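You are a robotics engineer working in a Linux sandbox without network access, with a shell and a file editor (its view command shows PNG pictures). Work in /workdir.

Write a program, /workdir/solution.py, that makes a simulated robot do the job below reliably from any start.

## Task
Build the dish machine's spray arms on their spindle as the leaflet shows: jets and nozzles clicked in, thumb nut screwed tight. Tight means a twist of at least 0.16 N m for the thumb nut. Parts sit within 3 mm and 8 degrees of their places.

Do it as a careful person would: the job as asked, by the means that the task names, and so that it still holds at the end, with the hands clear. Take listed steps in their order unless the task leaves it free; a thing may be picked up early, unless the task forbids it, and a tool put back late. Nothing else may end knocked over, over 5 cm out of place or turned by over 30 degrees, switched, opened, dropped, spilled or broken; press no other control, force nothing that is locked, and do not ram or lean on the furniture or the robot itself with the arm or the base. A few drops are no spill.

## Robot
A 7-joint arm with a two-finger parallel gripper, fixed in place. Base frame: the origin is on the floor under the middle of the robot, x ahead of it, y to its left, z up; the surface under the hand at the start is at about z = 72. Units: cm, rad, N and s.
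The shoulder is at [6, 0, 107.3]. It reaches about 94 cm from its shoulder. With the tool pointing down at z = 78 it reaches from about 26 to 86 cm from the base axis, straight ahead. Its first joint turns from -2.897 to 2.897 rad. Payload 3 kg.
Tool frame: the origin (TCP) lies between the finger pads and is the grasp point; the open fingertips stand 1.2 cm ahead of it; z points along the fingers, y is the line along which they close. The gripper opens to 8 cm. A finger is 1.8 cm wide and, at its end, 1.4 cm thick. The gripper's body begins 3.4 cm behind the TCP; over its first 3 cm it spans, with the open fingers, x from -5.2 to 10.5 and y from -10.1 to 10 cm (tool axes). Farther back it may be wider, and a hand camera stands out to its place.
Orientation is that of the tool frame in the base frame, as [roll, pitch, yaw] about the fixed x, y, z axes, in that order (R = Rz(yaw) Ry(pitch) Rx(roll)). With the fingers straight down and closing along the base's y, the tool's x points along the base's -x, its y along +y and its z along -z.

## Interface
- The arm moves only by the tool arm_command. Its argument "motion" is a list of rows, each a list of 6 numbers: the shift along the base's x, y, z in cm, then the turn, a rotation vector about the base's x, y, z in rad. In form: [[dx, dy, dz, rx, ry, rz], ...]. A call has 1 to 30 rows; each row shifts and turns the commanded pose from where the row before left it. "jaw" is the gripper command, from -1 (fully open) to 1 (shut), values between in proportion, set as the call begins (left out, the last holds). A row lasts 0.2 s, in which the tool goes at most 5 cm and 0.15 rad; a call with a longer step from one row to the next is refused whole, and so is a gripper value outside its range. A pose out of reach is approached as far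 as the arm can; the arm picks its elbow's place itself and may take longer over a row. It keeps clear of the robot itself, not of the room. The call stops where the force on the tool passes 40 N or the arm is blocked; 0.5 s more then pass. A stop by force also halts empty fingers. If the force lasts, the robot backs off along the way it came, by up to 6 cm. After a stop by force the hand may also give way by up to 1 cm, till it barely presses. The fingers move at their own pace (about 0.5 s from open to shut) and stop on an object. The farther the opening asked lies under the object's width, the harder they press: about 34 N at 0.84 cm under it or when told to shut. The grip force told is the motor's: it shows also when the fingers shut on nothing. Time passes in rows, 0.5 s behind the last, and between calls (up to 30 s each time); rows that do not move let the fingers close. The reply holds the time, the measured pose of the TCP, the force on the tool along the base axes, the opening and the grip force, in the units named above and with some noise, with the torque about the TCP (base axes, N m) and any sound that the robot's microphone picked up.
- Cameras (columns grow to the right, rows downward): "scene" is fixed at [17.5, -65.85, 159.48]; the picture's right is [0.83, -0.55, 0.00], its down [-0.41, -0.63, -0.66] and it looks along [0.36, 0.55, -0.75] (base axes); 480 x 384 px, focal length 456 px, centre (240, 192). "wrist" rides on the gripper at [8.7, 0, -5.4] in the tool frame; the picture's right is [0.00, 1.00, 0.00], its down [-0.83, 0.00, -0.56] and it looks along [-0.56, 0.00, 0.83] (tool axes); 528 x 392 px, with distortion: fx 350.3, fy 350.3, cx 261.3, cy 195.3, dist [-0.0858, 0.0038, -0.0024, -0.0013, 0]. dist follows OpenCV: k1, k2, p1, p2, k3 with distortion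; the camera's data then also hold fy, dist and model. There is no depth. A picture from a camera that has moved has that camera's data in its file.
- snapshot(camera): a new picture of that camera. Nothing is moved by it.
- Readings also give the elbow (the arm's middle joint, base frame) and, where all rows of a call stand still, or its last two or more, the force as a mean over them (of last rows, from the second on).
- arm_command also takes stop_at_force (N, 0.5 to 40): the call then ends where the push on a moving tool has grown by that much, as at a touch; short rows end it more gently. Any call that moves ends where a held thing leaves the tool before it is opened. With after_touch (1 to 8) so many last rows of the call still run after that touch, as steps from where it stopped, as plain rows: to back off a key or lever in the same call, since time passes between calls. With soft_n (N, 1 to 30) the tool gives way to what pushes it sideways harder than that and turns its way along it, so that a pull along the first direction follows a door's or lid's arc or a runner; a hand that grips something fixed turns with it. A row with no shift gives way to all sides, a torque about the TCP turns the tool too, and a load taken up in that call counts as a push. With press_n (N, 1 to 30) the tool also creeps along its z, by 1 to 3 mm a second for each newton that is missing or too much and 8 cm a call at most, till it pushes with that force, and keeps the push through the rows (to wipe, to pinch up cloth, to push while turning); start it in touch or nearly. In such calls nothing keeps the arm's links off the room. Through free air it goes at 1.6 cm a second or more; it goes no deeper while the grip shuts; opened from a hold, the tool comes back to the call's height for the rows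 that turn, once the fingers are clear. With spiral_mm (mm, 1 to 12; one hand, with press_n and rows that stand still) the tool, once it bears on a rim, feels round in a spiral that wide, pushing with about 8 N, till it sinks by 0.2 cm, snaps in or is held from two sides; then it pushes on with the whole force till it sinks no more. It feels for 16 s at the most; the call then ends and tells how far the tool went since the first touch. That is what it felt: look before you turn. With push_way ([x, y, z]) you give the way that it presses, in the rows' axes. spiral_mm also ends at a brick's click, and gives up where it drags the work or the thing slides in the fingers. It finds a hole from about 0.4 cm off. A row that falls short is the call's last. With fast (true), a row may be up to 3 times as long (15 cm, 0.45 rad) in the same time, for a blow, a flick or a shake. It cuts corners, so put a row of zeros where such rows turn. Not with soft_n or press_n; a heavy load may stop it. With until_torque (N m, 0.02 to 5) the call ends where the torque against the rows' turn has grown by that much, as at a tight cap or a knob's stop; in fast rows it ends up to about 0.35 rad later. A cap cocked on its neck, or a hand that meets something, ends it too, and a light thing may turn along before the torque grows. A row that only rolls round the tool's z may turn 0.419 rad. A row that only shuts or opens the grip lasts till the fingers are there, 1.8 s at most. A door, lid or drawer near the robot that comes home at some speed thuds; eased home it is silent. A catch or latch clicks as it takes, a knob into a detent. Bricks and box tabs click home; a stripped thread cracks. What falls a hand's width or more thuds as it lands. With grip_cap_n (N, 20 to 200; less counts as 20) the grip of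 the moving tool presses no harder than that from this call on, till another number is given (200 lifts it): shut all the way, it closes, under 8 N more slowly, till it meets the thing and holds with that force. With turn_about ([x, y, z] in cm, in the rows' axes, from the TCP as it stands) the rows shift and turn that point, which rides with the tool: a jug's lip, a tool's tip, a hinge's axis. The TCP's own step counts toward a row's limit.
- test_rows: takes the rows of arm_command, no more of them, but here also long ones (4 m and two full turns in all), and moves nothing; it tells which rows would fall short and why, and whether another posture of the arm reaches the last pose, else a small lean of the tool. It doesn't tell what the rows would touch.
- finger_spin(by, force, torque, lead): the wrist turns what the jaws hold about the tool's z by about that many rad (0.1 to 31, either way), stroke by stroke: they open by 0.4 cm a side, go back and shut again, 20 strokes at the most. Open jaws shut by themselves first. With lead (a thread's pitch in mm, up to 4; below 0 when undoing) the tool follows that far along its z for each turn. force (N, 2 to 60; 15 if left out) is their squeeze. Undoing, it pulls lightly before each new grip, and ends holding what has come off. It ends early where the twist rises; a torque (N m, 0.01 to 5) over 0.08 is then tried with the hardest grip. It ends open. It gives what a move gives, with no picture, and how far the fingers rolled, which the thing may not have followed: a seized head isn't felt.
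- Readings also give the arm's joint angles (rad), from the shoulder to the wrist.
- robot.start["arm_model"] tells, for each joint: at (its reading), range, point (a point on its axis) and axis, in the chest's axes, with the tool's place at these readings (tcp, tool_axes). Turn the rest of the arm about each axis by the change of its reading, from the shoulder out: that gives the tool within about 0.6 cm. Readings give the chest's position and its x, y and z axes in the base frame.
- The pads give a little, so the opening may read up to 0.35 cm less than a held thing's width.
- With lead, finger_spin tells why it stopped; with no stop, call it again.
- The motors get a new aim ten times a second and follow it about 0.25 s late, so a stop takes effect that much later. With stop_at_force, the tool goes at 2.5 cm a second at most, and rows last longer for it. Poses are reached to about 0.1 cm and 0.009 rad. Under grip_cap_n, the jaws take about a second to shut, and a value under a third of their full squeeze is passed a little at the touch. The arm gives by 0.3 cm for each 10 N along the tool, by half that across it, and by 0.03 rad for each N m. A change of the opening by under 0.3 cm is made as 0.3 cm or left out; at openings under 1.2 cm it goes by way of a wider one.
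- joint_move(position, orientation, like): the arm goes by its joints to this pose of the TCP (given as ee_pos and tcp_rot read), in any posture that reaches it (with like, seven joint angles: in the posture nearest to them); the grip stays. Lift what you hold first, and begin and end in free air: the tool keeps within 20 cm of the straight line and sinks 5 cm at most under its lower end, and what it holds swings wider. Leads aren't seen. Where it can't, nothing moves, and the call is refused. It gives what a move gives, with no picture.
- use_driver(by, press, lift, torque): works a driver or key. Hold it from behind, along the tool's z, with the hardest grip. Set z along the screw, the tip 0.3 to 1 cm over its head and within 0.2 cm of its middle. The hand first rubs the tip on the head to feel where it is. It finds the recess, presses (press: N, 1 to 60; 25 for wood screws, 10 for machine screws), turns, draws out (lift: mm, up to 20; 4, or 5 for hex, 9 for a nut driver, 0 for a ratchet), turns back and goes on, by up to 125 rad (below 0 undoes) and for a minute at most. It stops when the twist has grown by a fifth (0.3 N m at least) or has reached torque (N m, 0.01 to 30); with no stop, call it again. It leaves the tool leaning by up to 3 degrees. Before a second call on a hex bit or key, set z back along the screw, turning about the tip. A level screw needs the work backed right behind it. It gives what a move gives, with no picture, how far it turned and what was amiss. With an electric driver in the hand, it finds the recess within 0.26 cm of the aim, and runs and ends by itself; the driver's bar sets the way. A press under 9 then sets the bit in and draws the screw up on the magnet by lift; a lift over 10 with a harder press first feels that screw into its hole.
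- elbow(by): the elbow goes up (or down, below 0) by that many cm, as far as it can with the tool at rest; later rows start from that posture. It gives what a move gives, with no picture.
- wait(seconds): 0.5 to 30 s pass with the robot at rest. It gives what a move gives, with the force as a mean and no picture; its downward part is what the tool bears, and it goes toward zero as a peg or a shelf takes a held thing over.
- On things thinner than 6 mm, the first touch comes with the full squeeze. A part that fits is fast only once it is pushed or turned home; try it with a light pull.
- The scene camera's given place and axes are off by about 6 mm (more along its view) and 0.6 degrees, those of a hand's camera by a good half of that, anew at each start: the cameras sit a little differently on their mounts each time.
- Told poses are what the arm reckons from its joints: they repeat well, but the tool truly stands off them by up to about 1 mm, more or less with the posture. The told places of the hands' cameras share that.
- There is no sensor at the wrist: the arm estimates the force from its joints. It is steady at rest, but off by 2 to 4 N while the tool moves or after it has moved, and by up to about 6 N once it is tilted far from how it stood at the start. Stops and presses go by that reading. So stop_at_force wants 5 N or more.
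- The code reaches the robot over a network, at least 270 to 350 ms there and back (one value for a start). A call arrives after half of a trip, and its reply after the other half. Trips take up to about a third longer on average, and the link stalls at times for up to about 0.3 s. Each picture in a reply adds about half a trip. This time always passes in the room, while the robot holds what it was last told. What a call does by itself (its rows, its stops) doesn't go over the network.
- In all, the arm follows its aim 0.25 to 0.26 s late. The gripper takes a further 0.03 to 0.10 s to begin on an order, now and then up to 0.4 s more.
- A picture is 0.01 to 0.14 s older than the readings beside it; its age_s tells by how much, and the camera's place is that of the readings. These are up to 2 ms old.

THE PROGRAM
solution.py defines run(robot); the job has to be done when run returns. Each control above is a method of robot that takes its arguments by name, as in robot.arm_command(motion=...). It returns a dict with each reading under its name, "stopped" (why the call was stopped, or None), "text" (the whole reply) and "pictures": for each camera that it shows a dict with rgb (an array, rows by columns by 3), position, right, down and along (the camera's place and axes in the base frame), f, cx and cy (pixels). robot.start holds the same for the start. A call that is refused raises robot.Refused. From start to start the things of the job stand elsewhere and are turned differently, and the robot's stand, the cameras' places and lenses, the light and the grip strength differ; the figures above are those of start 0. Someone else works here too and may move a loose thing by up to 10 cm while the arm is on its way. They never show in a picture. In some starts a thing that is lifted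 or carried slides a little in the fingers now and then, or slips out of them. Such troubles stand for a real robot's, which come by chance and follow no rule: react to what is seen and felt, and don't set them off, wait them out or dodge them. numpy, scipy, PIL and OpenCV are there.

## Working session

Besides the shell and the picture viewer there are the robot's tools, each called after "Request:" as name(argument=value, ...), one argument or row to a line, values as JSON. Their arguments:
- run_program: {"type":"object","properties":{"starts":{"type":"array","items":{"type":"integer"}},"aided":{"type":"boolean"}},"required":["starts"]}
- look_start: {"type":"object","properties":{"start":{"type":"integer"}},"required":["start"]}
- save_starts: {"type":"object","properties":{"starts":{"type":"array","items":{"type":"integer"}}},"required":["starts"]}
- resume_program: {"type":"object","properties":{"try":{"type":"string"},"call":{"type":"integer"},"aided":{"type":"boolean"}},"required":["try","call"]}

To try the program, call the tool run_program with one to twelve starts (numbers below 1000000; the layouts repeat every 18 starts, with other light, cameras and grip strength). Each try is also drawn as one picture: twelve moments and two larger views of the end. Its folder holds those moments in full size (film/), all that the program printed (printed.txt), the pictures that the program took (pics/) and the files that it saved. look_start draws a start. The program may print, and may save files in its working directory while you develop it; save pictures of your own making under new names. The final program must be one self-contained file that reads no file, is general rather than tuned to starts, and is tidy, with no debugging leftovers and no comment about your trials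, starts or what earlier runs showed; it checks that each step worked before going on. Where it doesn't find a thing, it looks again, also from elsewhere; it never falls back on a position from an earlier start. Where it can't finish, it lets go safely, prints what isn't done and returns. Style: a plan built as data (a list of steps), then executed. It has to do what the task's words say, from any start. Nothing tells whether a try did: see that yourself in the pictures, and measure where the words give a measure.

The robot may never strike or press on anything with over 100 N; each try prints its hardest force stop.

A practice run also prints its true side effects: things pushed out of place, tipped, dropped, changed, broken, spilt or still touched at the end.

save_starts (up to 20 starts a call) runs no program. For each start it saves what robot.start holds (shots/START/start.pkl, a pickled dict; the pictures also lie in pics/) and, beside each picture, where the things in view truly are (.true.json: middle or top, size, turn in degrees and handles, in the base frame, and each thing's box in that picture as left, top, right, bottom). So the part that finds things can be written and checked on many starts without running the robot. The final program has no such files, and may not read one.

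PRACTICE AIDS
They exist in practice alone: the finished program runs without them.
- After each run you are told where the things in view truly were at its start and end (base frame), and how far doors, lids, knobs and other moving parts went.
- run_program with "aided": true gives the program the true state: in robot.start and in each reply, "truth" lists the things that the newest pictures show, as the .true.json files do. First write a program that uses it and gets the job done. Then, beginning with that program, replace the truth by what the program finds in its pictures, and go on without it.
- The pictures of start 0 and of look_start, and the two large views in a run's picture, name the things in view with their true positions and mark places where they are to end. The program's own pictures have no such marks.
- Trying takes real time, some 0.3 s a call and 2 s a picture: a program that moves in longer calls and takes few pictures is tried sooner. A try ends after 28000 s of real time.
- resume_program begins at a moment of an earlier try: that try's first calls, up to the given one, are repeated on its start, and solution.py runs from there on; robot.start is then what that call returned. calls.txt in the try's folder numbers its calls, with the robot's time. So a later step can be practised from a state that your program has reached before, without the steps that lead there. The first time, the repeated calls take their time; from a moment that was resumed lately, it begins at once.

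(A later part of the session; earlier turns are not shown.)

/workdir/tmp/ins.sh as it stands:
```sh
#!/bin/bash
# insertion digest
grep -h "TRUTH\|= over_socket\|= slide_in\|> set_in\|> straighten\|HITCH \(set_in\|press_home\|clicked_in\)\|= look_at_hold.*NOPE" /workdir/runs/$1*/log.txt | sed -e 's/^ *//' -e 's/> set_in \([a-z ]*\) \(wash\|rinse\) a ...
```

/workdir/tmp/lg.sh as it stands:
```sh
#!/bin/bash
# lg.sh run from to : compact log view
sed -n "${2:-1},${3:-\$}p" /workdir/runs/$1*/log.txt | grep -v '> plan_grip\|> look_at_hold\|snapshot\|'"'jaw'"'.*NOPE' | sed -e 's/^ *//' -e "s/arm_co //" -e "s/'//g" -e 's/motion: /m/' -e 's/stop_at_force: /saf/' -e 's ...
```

```bash
cd /workdir; grep -n "def follow_stem" -A42 src/c_world.py; grep -n "def stance" -A14 src/c_world.py; grep -n "def follow_arms" -A40 src/c_world.py
```

```text
278:    def follow_stem(self, part, reach, views, clicked):
279-        """Finds how a part stands in a socket: how deep, and leaning which way. False if it isn't there."""
280-        arm, end = part.host, part.shape.low * Z
281-        views = [view.without([rider for rider in self.riders(arm) if rider is not part]) for view in views]
282-        leans = [0 * X] + [level(k * math.pi / 3) * 9 * DEG for k in range(6)]
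283-        stances = [(0.35, lean) for lean in leans] + [(depth, 0 * X) for depth in (0.0, 0.15, 0.6, -end[2])]
284-        found = []
285-        for depth, lean in stances:
286-            start = arm.at @ pose((reach, 0, arm.shape.seat - depth), spin(lean)) @ pose(-end)
287-            at = fit(views, part.shape, start, [0.03, 0.03, 0.1, 0.06, 0.06, 1e-3], ROUGH[2:] + FINE, part.colour,
288-                     pivot=end)
289-            found.append((agreement(views, part.shape, at, part.colour) + 0.12 * (clicked and depth == -end[2]), at))
290-        part.score, at = max(found, key=FIRST)
291-        if part.score > self.SURE:
292-            part.at = at
293-        return part.score > self.SURE
294-
295-    def identify(self, views, kind, seed, known=None):
296-        """The best pose of a small part near the seed, out of all the ways it may lie."""
297-        shape, colour, _ = KINDS[kind]
298-        views = nearest_views(views, seed)
299-        if not views:
300-            return None
301-        paint = None if kind == "nut" else colour
302-        rough = [(reach, bool(paint)) for reach, _ in ROUGH]
303-        floor = self.ground(seed[None, :2])[0]
304-        starts = [] if known is None else [known]
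305-        for axes in guesses(shape):
306-            T = pose(seed - axes @ shape.middle, axes)
307-            starts.append(shifted(T, Z * (floor - underside(shape, T))))
308-        lift = 0.8 if len(views) > 1 else 0.1
309-
310-        def best(poses, turn, passes, count):
311-            poses = [fit(views, shape, T, [1, 1, lift, turn, turn, 0.4], passes, paint) for T in poses]
312-            scored = [Thing(kind, T, agreement(views, shape, T, colour)) for T in poses
313-                      if underside(shape, T) > TABLE - 0.6]
314-            return sorted(scored, key=lambda thing: -thing.score)[:count]
315-        likely = best(starts, 0.05, rough + FINE[:1], 4)
316-        return next(iter(best([thing.at for thing in likely], 0.2, FINE, 1)), None)
146:    def stance(self, arm, heading, side=0):
147-        """The pose of a fitted arm: level, or with one end tipped down as far as the play of its hub allows."""
148-        tip = nudged(np.eye(4), np.r_[0, 0, 0, Y * TIPPING * side], arm.shape.pivot * (side, 1, 1))
149-        return pose((*self.one("spindle").at[:2, 3], arm.rest), spin(Z * heading)) @ tip
150-
151-    def place(self, thing, at):
152-        """Notes a thing's new pose, and that of the parts fitted to it."""
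153-        change = at @ inv(thing.at)
154-        for rider in self.riders(thing) + [thing]:
155-            rider.at = change @ rider.at
156-
157-    @contextlib.contextmanager
158-    def supposing(self, moves):
159-        """For a while, takes things to be at other poses."""
160-        before = [(thing, thing.at) for thing in self.things]
252:    def follow_arms(self, views, held=()):
253-        """Finds how the fitted arms, which spin freely and can tip a little, stand now."""
254-        centre = self.one("spindle").at[:3, 3]
255-        views = [view.without(held) for view in views if view.frames(view.project(centre[None] + 7 * Z), -150)[0]]
256-        for arm in sorted(self.arms() if views else [], key=lambda thing: -thing.rest):
257-            above = [thing for thing in self.fitted() if thing.at[2, 3] > arm.at[2, 3] + 0.1]
258-            clear = [view.without(above) for view in views]
259-
260-            def refined(headings):
261-                fits = [fit(clear, arm.shape, self.stance(arm, heading, side), [0.1, 0.1, 0.08, 0.006, 0.006, 0.1],
262-                            [(0.5, False)] + FINE) for heading in headings for side in (0, 1, -1)]
263-                return [(edge_score(clear, arm.shape, at) - 0.5 * tilt_of(at), at) for at in fits]
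264-
265-            def filled(at):
266-                return sum(paint_score(views, rider.shape, at @ inv(arm.at) @ rider.at, rider.colour)
267-                           for rider in self.riders(arm))
268-            arm.score, at = max(refined([arm.heading]), key=FIRST)
269-            if arm.score < 0.5:
270-                headings = sorted(arm.heading + np.arange(-90, 90, 2) * DEG,
271-                                  key=lambda heading: -edge_score(views, arm.shape, self.stance(arm, heading)))
272-                arm.score, at = max([(arm.score + 0.08, at)] + refined(headings[:4]), key=FIRST)
273-            if norm(turn_between(arm.at, at)) > 20 * DEG and filled(at @ HALF_TURN) > filled(at) + 0.4:
274-                at = at @ HALF_TURN
275-            if arm.score > 0.35:
276-                self.place(arm, at)
277-
278-    def follow_stem(self, part, reach, views, clicked):
279-        """Finds how a part stands in a socket: how deep, and leaning which way. False if it isn't there."""
280-        arm, end = part.host, part.shape.low * Z
281-        views = [view.without([rider for rider in self.riders(arm) if rider is not part]) for view in views]
282-        leans = [0 * X] + [level(k * math.pi / 3) * 9 * DEG for k in range(6)]
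283-        stances = [(0.35, lean) for lean in leans] + [(depth, 0 * X) for depth in (0.0, 0.15, 0.6, -end[2])]
284-        found = []
285-        for depth, lean in stances:
286-            start = arm.at @ pose((reach, 0, arm.shape.seat - depth), spin(lean)) @ pose(-end)
287-            at = fit(views, part.shape, start, [0.03, 0.03, 0.1, 0.06, 0.06, 1e-3], ROUGH[2:] + FINE, part.colour,
288-                     pivot=end)
289-            found.append((agreement(views, part.shape, at, part.colour) + 0.12 * (clicked and depth == -end[2]), at))
290-        part.score, at = max(found, key=FIRST)
291-        if part.score > self.SURE:
292-            part.at = at
```

```bash
cd /workdir && ls runs | tail -8 && bash tmp/ins.sh 032_start187 | head -120
```

```text
031_start183
031_start187
031_start188
031_start193
031_start194
032_start187
032_start188
033_start26
>> blue jet 6.5
 over p-76 rel=77 
slide_in feel 6 t0 a3 y159 r7.78 tan0.10 in-0.03 F-1
slide_in feel 7 t0 a1 y159 r6.55 tan-0.05 in0.91 F-1
= slide_in depth=0.73 z 18 16 2 
righted True t4 a2 y159 r6.61 tan0.07 in0.82
set_in press 20 t4 a4 y159 r6.55 tan-0.05 in0.84 F2
= clicked_in True in=0.96 lean r-1 t-2 s=0.80 t0 a0 y158 r6.46 tan0.02 in0.90 
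>> red jet -12.5
 over p-80 rel=-0 
slide_in feel 6 t1 a4 y158 r13.69 tan0.03 in-0.16 F1
slide_in feel 7 t0 a4 y158 r12.61 tan0.03 in0.72 F3
= slide_in depth=0.88 z 17 13 1 
righted True t4 a3 y158 r12.61 tan0.03 in0.91
set_in press 20 t5 a4 y158 r12.61 tan0.03 in1.02 SNAP F17
= clicked_in True in=1.00 lean r-1 t-0 s=0.96 t0 a0 y158 r12.48 tan0.08 in1.00 
>> red jet 12.5
 over p-75 rel=87 
slide_in feel 6 t0 a4 y158 r13.69 tan0.03 in-0.16 F-0
slide_in feel 7 t0 a4 y159 r12.44 tan-0.04 in0.73 F-1
= slide_in depth=0.86 z 18 15 -6 
righted True t4 a4 y159 r12.54 tan-0.01 in0.72
set_in press 20 t4 a4 y158 r12.48 tan0.08 in0.93 F13
= clicked_in True in=1.01 lean r-0 t-1 s=0.81 t0 a0 y158 r12.48 tan0.08 in1.00 
>> blue jet -6.5
!! HITCH set_in the blue jet is not where it was
>> blue jet -6.5
 over p-76 rel=-83 
slide_in feel 6 t1 a3 y158 r7.76 tan0.01 in-0.03 F-1
slide_in feel 7 t1 a3 y157 r6.63 tan-0.01 in0.83 F1
= slide_in depth=0.89 z 18 13 12 3 
righted True t4 a3 y157 r6.63 tan-0.01 in0.83
set_in press 20 t5 a4 y158 r6.59 tan-0.03 in0.84 F19
= clicked_in True in=0.97 lean r-1 t2 s=0.77 t0 a0 y157 r6.45 tan-0.09 in0.90 
>> nozzle 5.5
 over p-75 rel=88 
slide_in feel 6 t1 a4 y-111 r6.39 tan0.10 in0.02 F1
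slide_in feel 7 t1 a4 y-111 r5.54 tan0.09 in0.38 F2
= slide_in depth=0.40 z 17 15 13 16 7 6 4 3 
righted True t4 a4 y-111 r5.54 tan0.09 in0.38
set_in press 20 t4 a5 y-110 r5.54 tan-0.01 in0.81 SNAP F18
= clicked_in True in=0.78 lean r-1 t0 s=0.94 t0 a0 y-109 r5.50 tan-0.01 in0.77 
>> nozzle -11.0
 over p-83 rel=-42 
slide_in feel 6 t1 a4 y-109 r11.86 tan-0.04 in0.14 F2
slide_in feel 7 t4 a5 y-109 r11.01 tan-0.02 in0.13 F4
= slide_in depth=0.28 z 12 11 9 6 2 
righted True t6 a5 y-109 r11.04 tan-0.11 in0.13
set_in press 20 t6 a6 y-109 r11.01 tan-0.02 in0.56 F18
= clicked_in False in=0.36 lean r11 t-4 s=0.75 t14 a1 y-110 r11.29 tan-0.04 in0.30 
= clicked_in False in=0.31 lean r11 t-4 s=0.75 t14 a1 y-110 r11.29 tan-0.04 in0.30 
= clicked_in False in=0.34 lean r11 t-5 s=0.77 t14 a1 y-110 r11.29 tan-0.04 in0.30 
> straighten nozzle@[ 39.02 -61.69 83.25] tilt=12 s=0.77 | err=[0.12 0.11 0.05] ttilt=14 tyaw=-155.0 -11.0
straighten feel 8 t14 a1 y-110 r11.29 tan-0.04 in0.30 F-0
straighten feel 9 t5 a5 y-108 r10.97 tan-0.11 in0.23 F6
!! HITCH clicked_in the nozzle has fallen out of its socket
!! HITCH press_home the nozzle has fallen out of its socket
>> nozzle -11.0
 over p-87 rel=-50 
slide_in feel 6 t0 a5 y-108 r11.89 tan-0.03 in-0.05 F3
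slide_in feel 7 t2 a5 y-108 r10.97 tan-0.11 in0.13 F5
= slide_in depth=0.25 z 15 10 8 6 5 4 0 
righted True t5 a5 y-109 r11.01 tan-0.02 in0.13
set_in press 20 t5 a6 y-109 r11.01 tan-0.02 in0.86 SNAP F14
= clicked_in True in=0.76 lean r2 t0 s=0.93 t2 a0 y-110 r11.04 tan0.08 in0.77 
>> nozzle 11.0
 over p-90 rel=0 
slide_in feel 6 t1 a4 y-110 r12.11 tan0.05 in0.12 F-0
slide_in feel 7 t5 a5 y-110 r11.07 tan-0.01 in0.13 F1
= slide_in depth=0.28 z 11 16 8 3 
righted True t9 a5 y-110 r11.17 tan0.02 in0.22
set_in press 20 t9 a6 y-109 r11.13 tan-0.08 in0.75 SNAP F11
= clicked_in True in=0.77 lean r3 t0 s=0.87 t7 a0 y-110 r11.04 tan0.08 in0.77 
>> nozzle -5.5
!! HITCH set_in the socket for the nozzle is out of reach
>> nozzle -5.5
!! HITCH set_in the socket for the nozzle is out of reach
>> nozzle -5.5
!! HITCH set_in the socket for the nozzle is out of reach
>> nozzle -5.5
 over p-79 rel=-97 
slide_in feel 6 t1 a4 y-168 r6.47 tan0.16 in0.02 F-0
slide_in feel 7 t1 a4 y-168 r5.51 tan-0.05 in0.18 F2
= slide_in depth=0.22 z 16 14 4 9 5 3 
righted False t1 a4 y-168 r5.51 tan-0.05 in0.18
!! HITCH set_in the nozzle missed its socket
>> nozzle -5.5
 over p-79 rel=-97 
slide_in feel 6 t0 a4 y-169 r6.41 tan-0.02 in0.02 F0
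slide_in feel 7 t1 a4 y-168 r5.51 tan-0.05 in0.18 F1
= slide_in depth=0.15 z 18 18 14 12 11 10 9 9 10 8 8 
!! HITCH set_in the nozzle missed its socket
>> nozzle -5.5
 over p-79 rel=-89 
slide_in feel 6 t0 a4 y-170 r6.48 tan-0.13 in0.02 F-1
slide_in feel 7 t1 a4 y-170 r5.57 tan-0.07 in0.18 F2
= slide_in depth=0.20 z 18 16 16 11 7 7 4 5 5 4 3 
righted True t4 a4 y-171 r5.57 tan0.03 in0.18
set_in press 20 t5 a5 y-171 r5.57 tan0.03 in0.81 SNAP F18
= clicked_in True in=0.78 lean r0 t-0 s=0.95 t1 a0 y-172 r5.44 tan-0.06 in0.77 
```

```bash
cd /workdir && L=runs/032_start187/log.txt; n=$(grep -n "> set_in blue" $L | head -1 | cut -d: -f1); m=$(grep -n "===== step 6" $L | cut -d: -f1); W=210 bash tmp/lg.sh 032_start187 $((m-42)) $m
```

```text
#138 {m30} p=[47.56, -44.82, 84.41] F=[1.9, 0.8, -1.0] gap=1.96 
#139 {m12} p=[51.76, -49.05, 84.47] F=[1.6, 0.5, -1.9] gap=1.96 
#140 {m3} p=[51.44, -48.91, 84.37] F=[2.9, -0.1, -1.4] gap=1.96 
= look_at_hold o=[-1.04 -0.01 0.83] pitch=-75.5 y=-0.00 blue jet@[ 51.19 -49.35 83.45] tilt=4 s=0.78 | err=[0.09 0.05 0.05] ttilt=4 tyaw=62.0 (0.2s)
= follow_arms wash arm s=0.61 yaw=-21.2 | err=[ 0.05 0.1 -0.05] ttilt=0 tyaw=159.0 (0.1s)
#142 {m5} p=[51.52, -49.0, 81.33] F=[2.5, -0.6, -2.5] gap=1.96 
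= look_at_hold o=[-1.03 -0.01 0.83] pitch=-75.5 y=-0.00 blue jet@[ 51.25 -49.41 80.39] tilt=4 s=0.73 | err=[ 0.05 0.09 -0.01] ttilt=4 tyaw=61.0 (0.1s)
= follow_arms wash arm s=0.59 yaw=-21.2 | err=[ 0.05 0.12 -0.06] ttilt=0 tyaw=159.0 (0.1s)
= over_socket [ 49.33 -53.1 80.42] head=61 pitch=-76 ERR rel=77 (1.2s)
#144 {m6} p=[50.27, -53.47, 81.69] F=[2.8, 0.7, -3.6] gap=1.96 
#145 {m3} p=[50.38, -53.48, 81.32] F=[1.8, -0.2, -2.0] gap=1.96 
#146 {m3} p=[50.37, -53.58, 81.01] F=[3.0, 0.2, -2.5] gap=1.96 
#147 {m18, safnp.int64(6)} p=[50.38, -53.45, 80.19] F=[2.8, -0.6, -0.9] gap=1.96 stopped in row 12 
TRUTH slide_in feel 6 t0 a3 y159 r7.78 tan0.10 in-0.03 F-1
#149 {m2} p=[50.39, -53.49, 80.17] F=[3.4, -0.8, 2.6] gap=1.96 
#150 {m11} p=[49.47, -53.13, 80.22] F=[4.6, -0.4, 0.5] gap=1.96 
#151 {m1} p=[49.22, -53.13, 80.09] F=[1.8, 0.3, -1.3] gap=1.96 
#152 {m14, safnp.int64(7)} p=[49.21, -53.11, 79.55] F=[1.4, -0.3, -0.9] gap=1.96 stopped in row 11 
TRUTH slide_in feel 7 t0 a1 y159 r6.55 tan-0.05 in0.91 F-1
= slide_in depth=0.73 z 18 16 2 (0.1s)
= look_at_hold o=[-1.03 -0.01 0.82] pitch=-75.5 y=-0.00 blue jet@[ 48.99 -53.57 78.63] tilt=0 s=0.77 | err=[0.09 0.13 0.03] ttilt=0 tyaw=61.0 (0.1s)
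= follow_arms wash arm s=0.54 yaw=-20.6 | err=[ 0.01 0.06 -0.11] ttilt=1 tyaw=159.0 (0.7s)
#155 {m4} p=[49.28, -53.14, 79.51] F=[-1.3, 0.8, -0.2] gap=1.96 
TRUTH righted True t4 a2 y159 r6.61 tan0.07 in0.82
= right_stem None (0.9s)
#157 {m12, safnp.int64(20)} p=[49.27, -53.17, 79.35] F=[0.2, 2.0, 2.5] gap=1.96 stopped in row 12 
TRUTH set_in press 20 t4 a4 y159 r6.55 tan-0.05 in0.84 F2
#159 {m6} p=[49.25, -53.21, 79.64] F=[0.0, 1.6, -3.3] gap=1.96 
#160 {m1, jaw: np.float64(0.27)} p=[49.3, -53.21, 79.66] F=[2.8, 0.7, -2.1] gap=2.96 
#161 {m8} p=[49.26, -53.21, 82.5] F=[2.2, 0.1, -1.9] gap=2.96 
#162 {m4} p=[52.1, -48.34, 82.93] F=[2.1, -0.4, -2.3] gap=2.96 
= follow_arms wash arm s=0.60 yaw=-21.9 | err=[ 0.1 0.08 -0.06] ttilt=0 tyaw=158.0 (0.1s)
= follow_stem True in=0.96 lean r-1 t-2 s=0.80 (0.1s)
= clicked_in True in=0.96 lean r-1 t-2 s=0.80 TRUTH t0 a0 y158 r6.46 tan0.02 in0.90 (0.2s)
===== step 6 first red jet in an outer socket after call 163 cpu=82
```

```bash
cd /workdir && for r in 032_start187 032_start188; do L=runs/$r/log.txt; m=$(grep -n "===== step 17" $L | head -1| cut -d: -f1); W=330 bash tmp/lg.sh $r $m | grep "finger\|sits\|over_tip\|saf\|follow_arms" | head -14; echo; done
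```

```text
= follow_arms wash arm s=0.62 yaw=44.2 | err=[ 0.06 0.05 -0.02] ttilt=0 tyaw=-136.0; rinse arm s=0.55 yaw=-44.2 | err=[ 0.1 0.06 -0. ] ttilt=0 tyaw=136.0 (0.0s)
= follow_arms wash arm s=0.62 yaw=44.2 | err=[ 0.06 0.05 -0.02] ttilt=0 tyaw=-136.0; rinse arm s=0.55 yaw=-44.2 | err=[ 0.1 0.06 -0. ] ttilt=0 tyaw=136.0 (0.0s)
#804 {m11, safnp.int64(8)} p=[-1.2, -70.1, 73.34] F=[1.3, 0.6, 0.1] gap=4.88 
> over_tip
= over_tip [ 42.85 -51.17 86.11] head=-135 pitch=1 ERR [ 0.04 -0.01 0.5 ] (0.4s)
#812 {m9, safnp.int64(8)} p=[42.81, -51.22, 85.69] F=[0.9, 1.6, 0.4] gap=3.33 stopped in row 7 
#813 finger {by: np.int64(31), force: np.int64(15), torque: np.float64(0.24), lead: np.float64(1.25)} p=[42.88, -51.18, 85.42] F=[0.9, 1.8, -0.9] gap=5.18 M=[0.03, -0.02, 0.07] [fingers rolled: 16.581, strokes: 6]
#814 finger {by: np.int64(31), force: np.int64(15), torque: np.float64(0.24), lead: np.float64(1.25)} p=[42.86, -51.2, 85.06] F=[-0.2, 1.6, -0.6] gap=5.18 M=[0.03, -0.05, -0.03] [fingers rolled: 15.708, strokes: 6]
#815 finger {by: np.int64(31), force: np.int64(15), torque: np.float64(0.24), lead: np.float64(1.25)} p=[42.82, -51.3, 85.01] F=[1.0, 1.6, -1.3] gap=5.18 M=[-0.05, 0.11, -0.04] the twist at the wrist rose to the torque asked for [fingers rolled: 5.428, strokes: 4]
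= follow_arms wash arm s=0.65 yaw=44.1 | err=[ 0.07 0.09 -0.01] ttilt=0 tyaw=-136.0; rinse arm s=0.61 yaw=-44.2 | err=[ 0.13 0.01 -0. ] ttilt=0 tyaw=136.0 (0.2s)
= sits True nut@[ 42.83 -51.18 84.3 ] tilt=0 s=0.71 | err=[ 0.03 0.12 -0.1 ] ttilt=0 tyaw=-104.0 (0.2s)
= follow_arms wash arm s=0.59 yaw=44.9 | err=[0.02 0.06 0.14] ttilt=0 tyaw=-136.0; rinse arm s=0.52 yaw=-44.1 | err=[ 0.07 0.04 -0.01] ttilt=0 tyaw=136.0 (0.1s)

= follow_arms wash arm s=0.69 yaw=-89.6 | err=[-0.07 0.08 -0.04] ttilt=0 tyaw=90.0; rinse arm s=0.70 yaw=179.7 | err=[-0. 0.04 -0. ] ttilt=0 tyaw=180.0 (0.0s)
= follow_arms wash arm s=0.69 yaw=-89.6 | err=[-0.07 0.08 -0.04] ttilt=0 tyaw=90.0; rinse arm s=0.70 yaw=179.7 | err=[-0. 0.04 -0. ] ttilt=0 tyaw=180.0 (0.0s)
#642 {m11, safnp.int64(8)} p=[68.48, -39.9, 73.4] F=[-0.4, 0.2, 1.6] gap=4.88 
> over_tip
= over_tip [66.5 -0.92 86.12] head=-53 pitch=1 ERR [ 0.03 -0.04 0.54] (0.4s)
#650 {m9, safnp.int64(8)} p=[66.51, -0.97, 85.74] F=[0.3, -0.3, 0.5] gap=3.37 stopped in row 8 
#651 finger {by: np.int64(31), force: np.int64(15), torque: np.float64(0.24), lead: np.float64(1.25)} p=[66.46, -0.97, 85.41] F=[-0.6, 0.9, -0.1] gap=5.18 M=[-0.23, -0.17, -0.05] [fingers rolled: 17.104, strokes: 6]
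#652 finger {by: np.int64(31), force: np.int64(15), torque: np.float64(0.24), lead: np.float64(1.25)} p=[66.53, -1.02, 85.14] F=[0.0, 1.3, -0.1] gap=5.18 M=[-0.19, 0.06, 0.01] [fingers rolled: 15.708, strokes: 6]
#653 finger {by: np.int64(31), force: np.int64(15), torque: np.float64(0.24), lead: np.float64(1.25)} p=[66.45, -0.98, 85.12] F=[-0.1, -0.2, 0.1] gap=5.18 M=[-0.08, -0.05, 0.09] the twist at the wrist rose to the torque asked for [fingers rolled: 4.538, strokes: 4]
= follow_arms wash arm s=0.65 yaw=-89.5 | err=[-0.04 0.08 -0.02] ttilt=0 tyaw=90.0; rinse arm s=0.67 yaw=179.8 | err=[0.08 0.03 0.01] ttilt=0 tyaw=180.0 (0.2s)
= sits True nut@[66.5 -0.93 84.3 ] tilt=0 s=0.73 | err=[-0. 0.07 -0.1 ] ttilt=0 tyaw=12.0 (0.2s)
= follow_arms wash arm s=0.68 yaw=-89.5 | err=[-0.09 0.05 -0.04] ttilt=0 tyaw=90.0; rinse arm s=0.72 yaw=179.8 | err=[-0.03 0.01 0. ] ttilt=0 tyaw=180.0 (0.2s)
```

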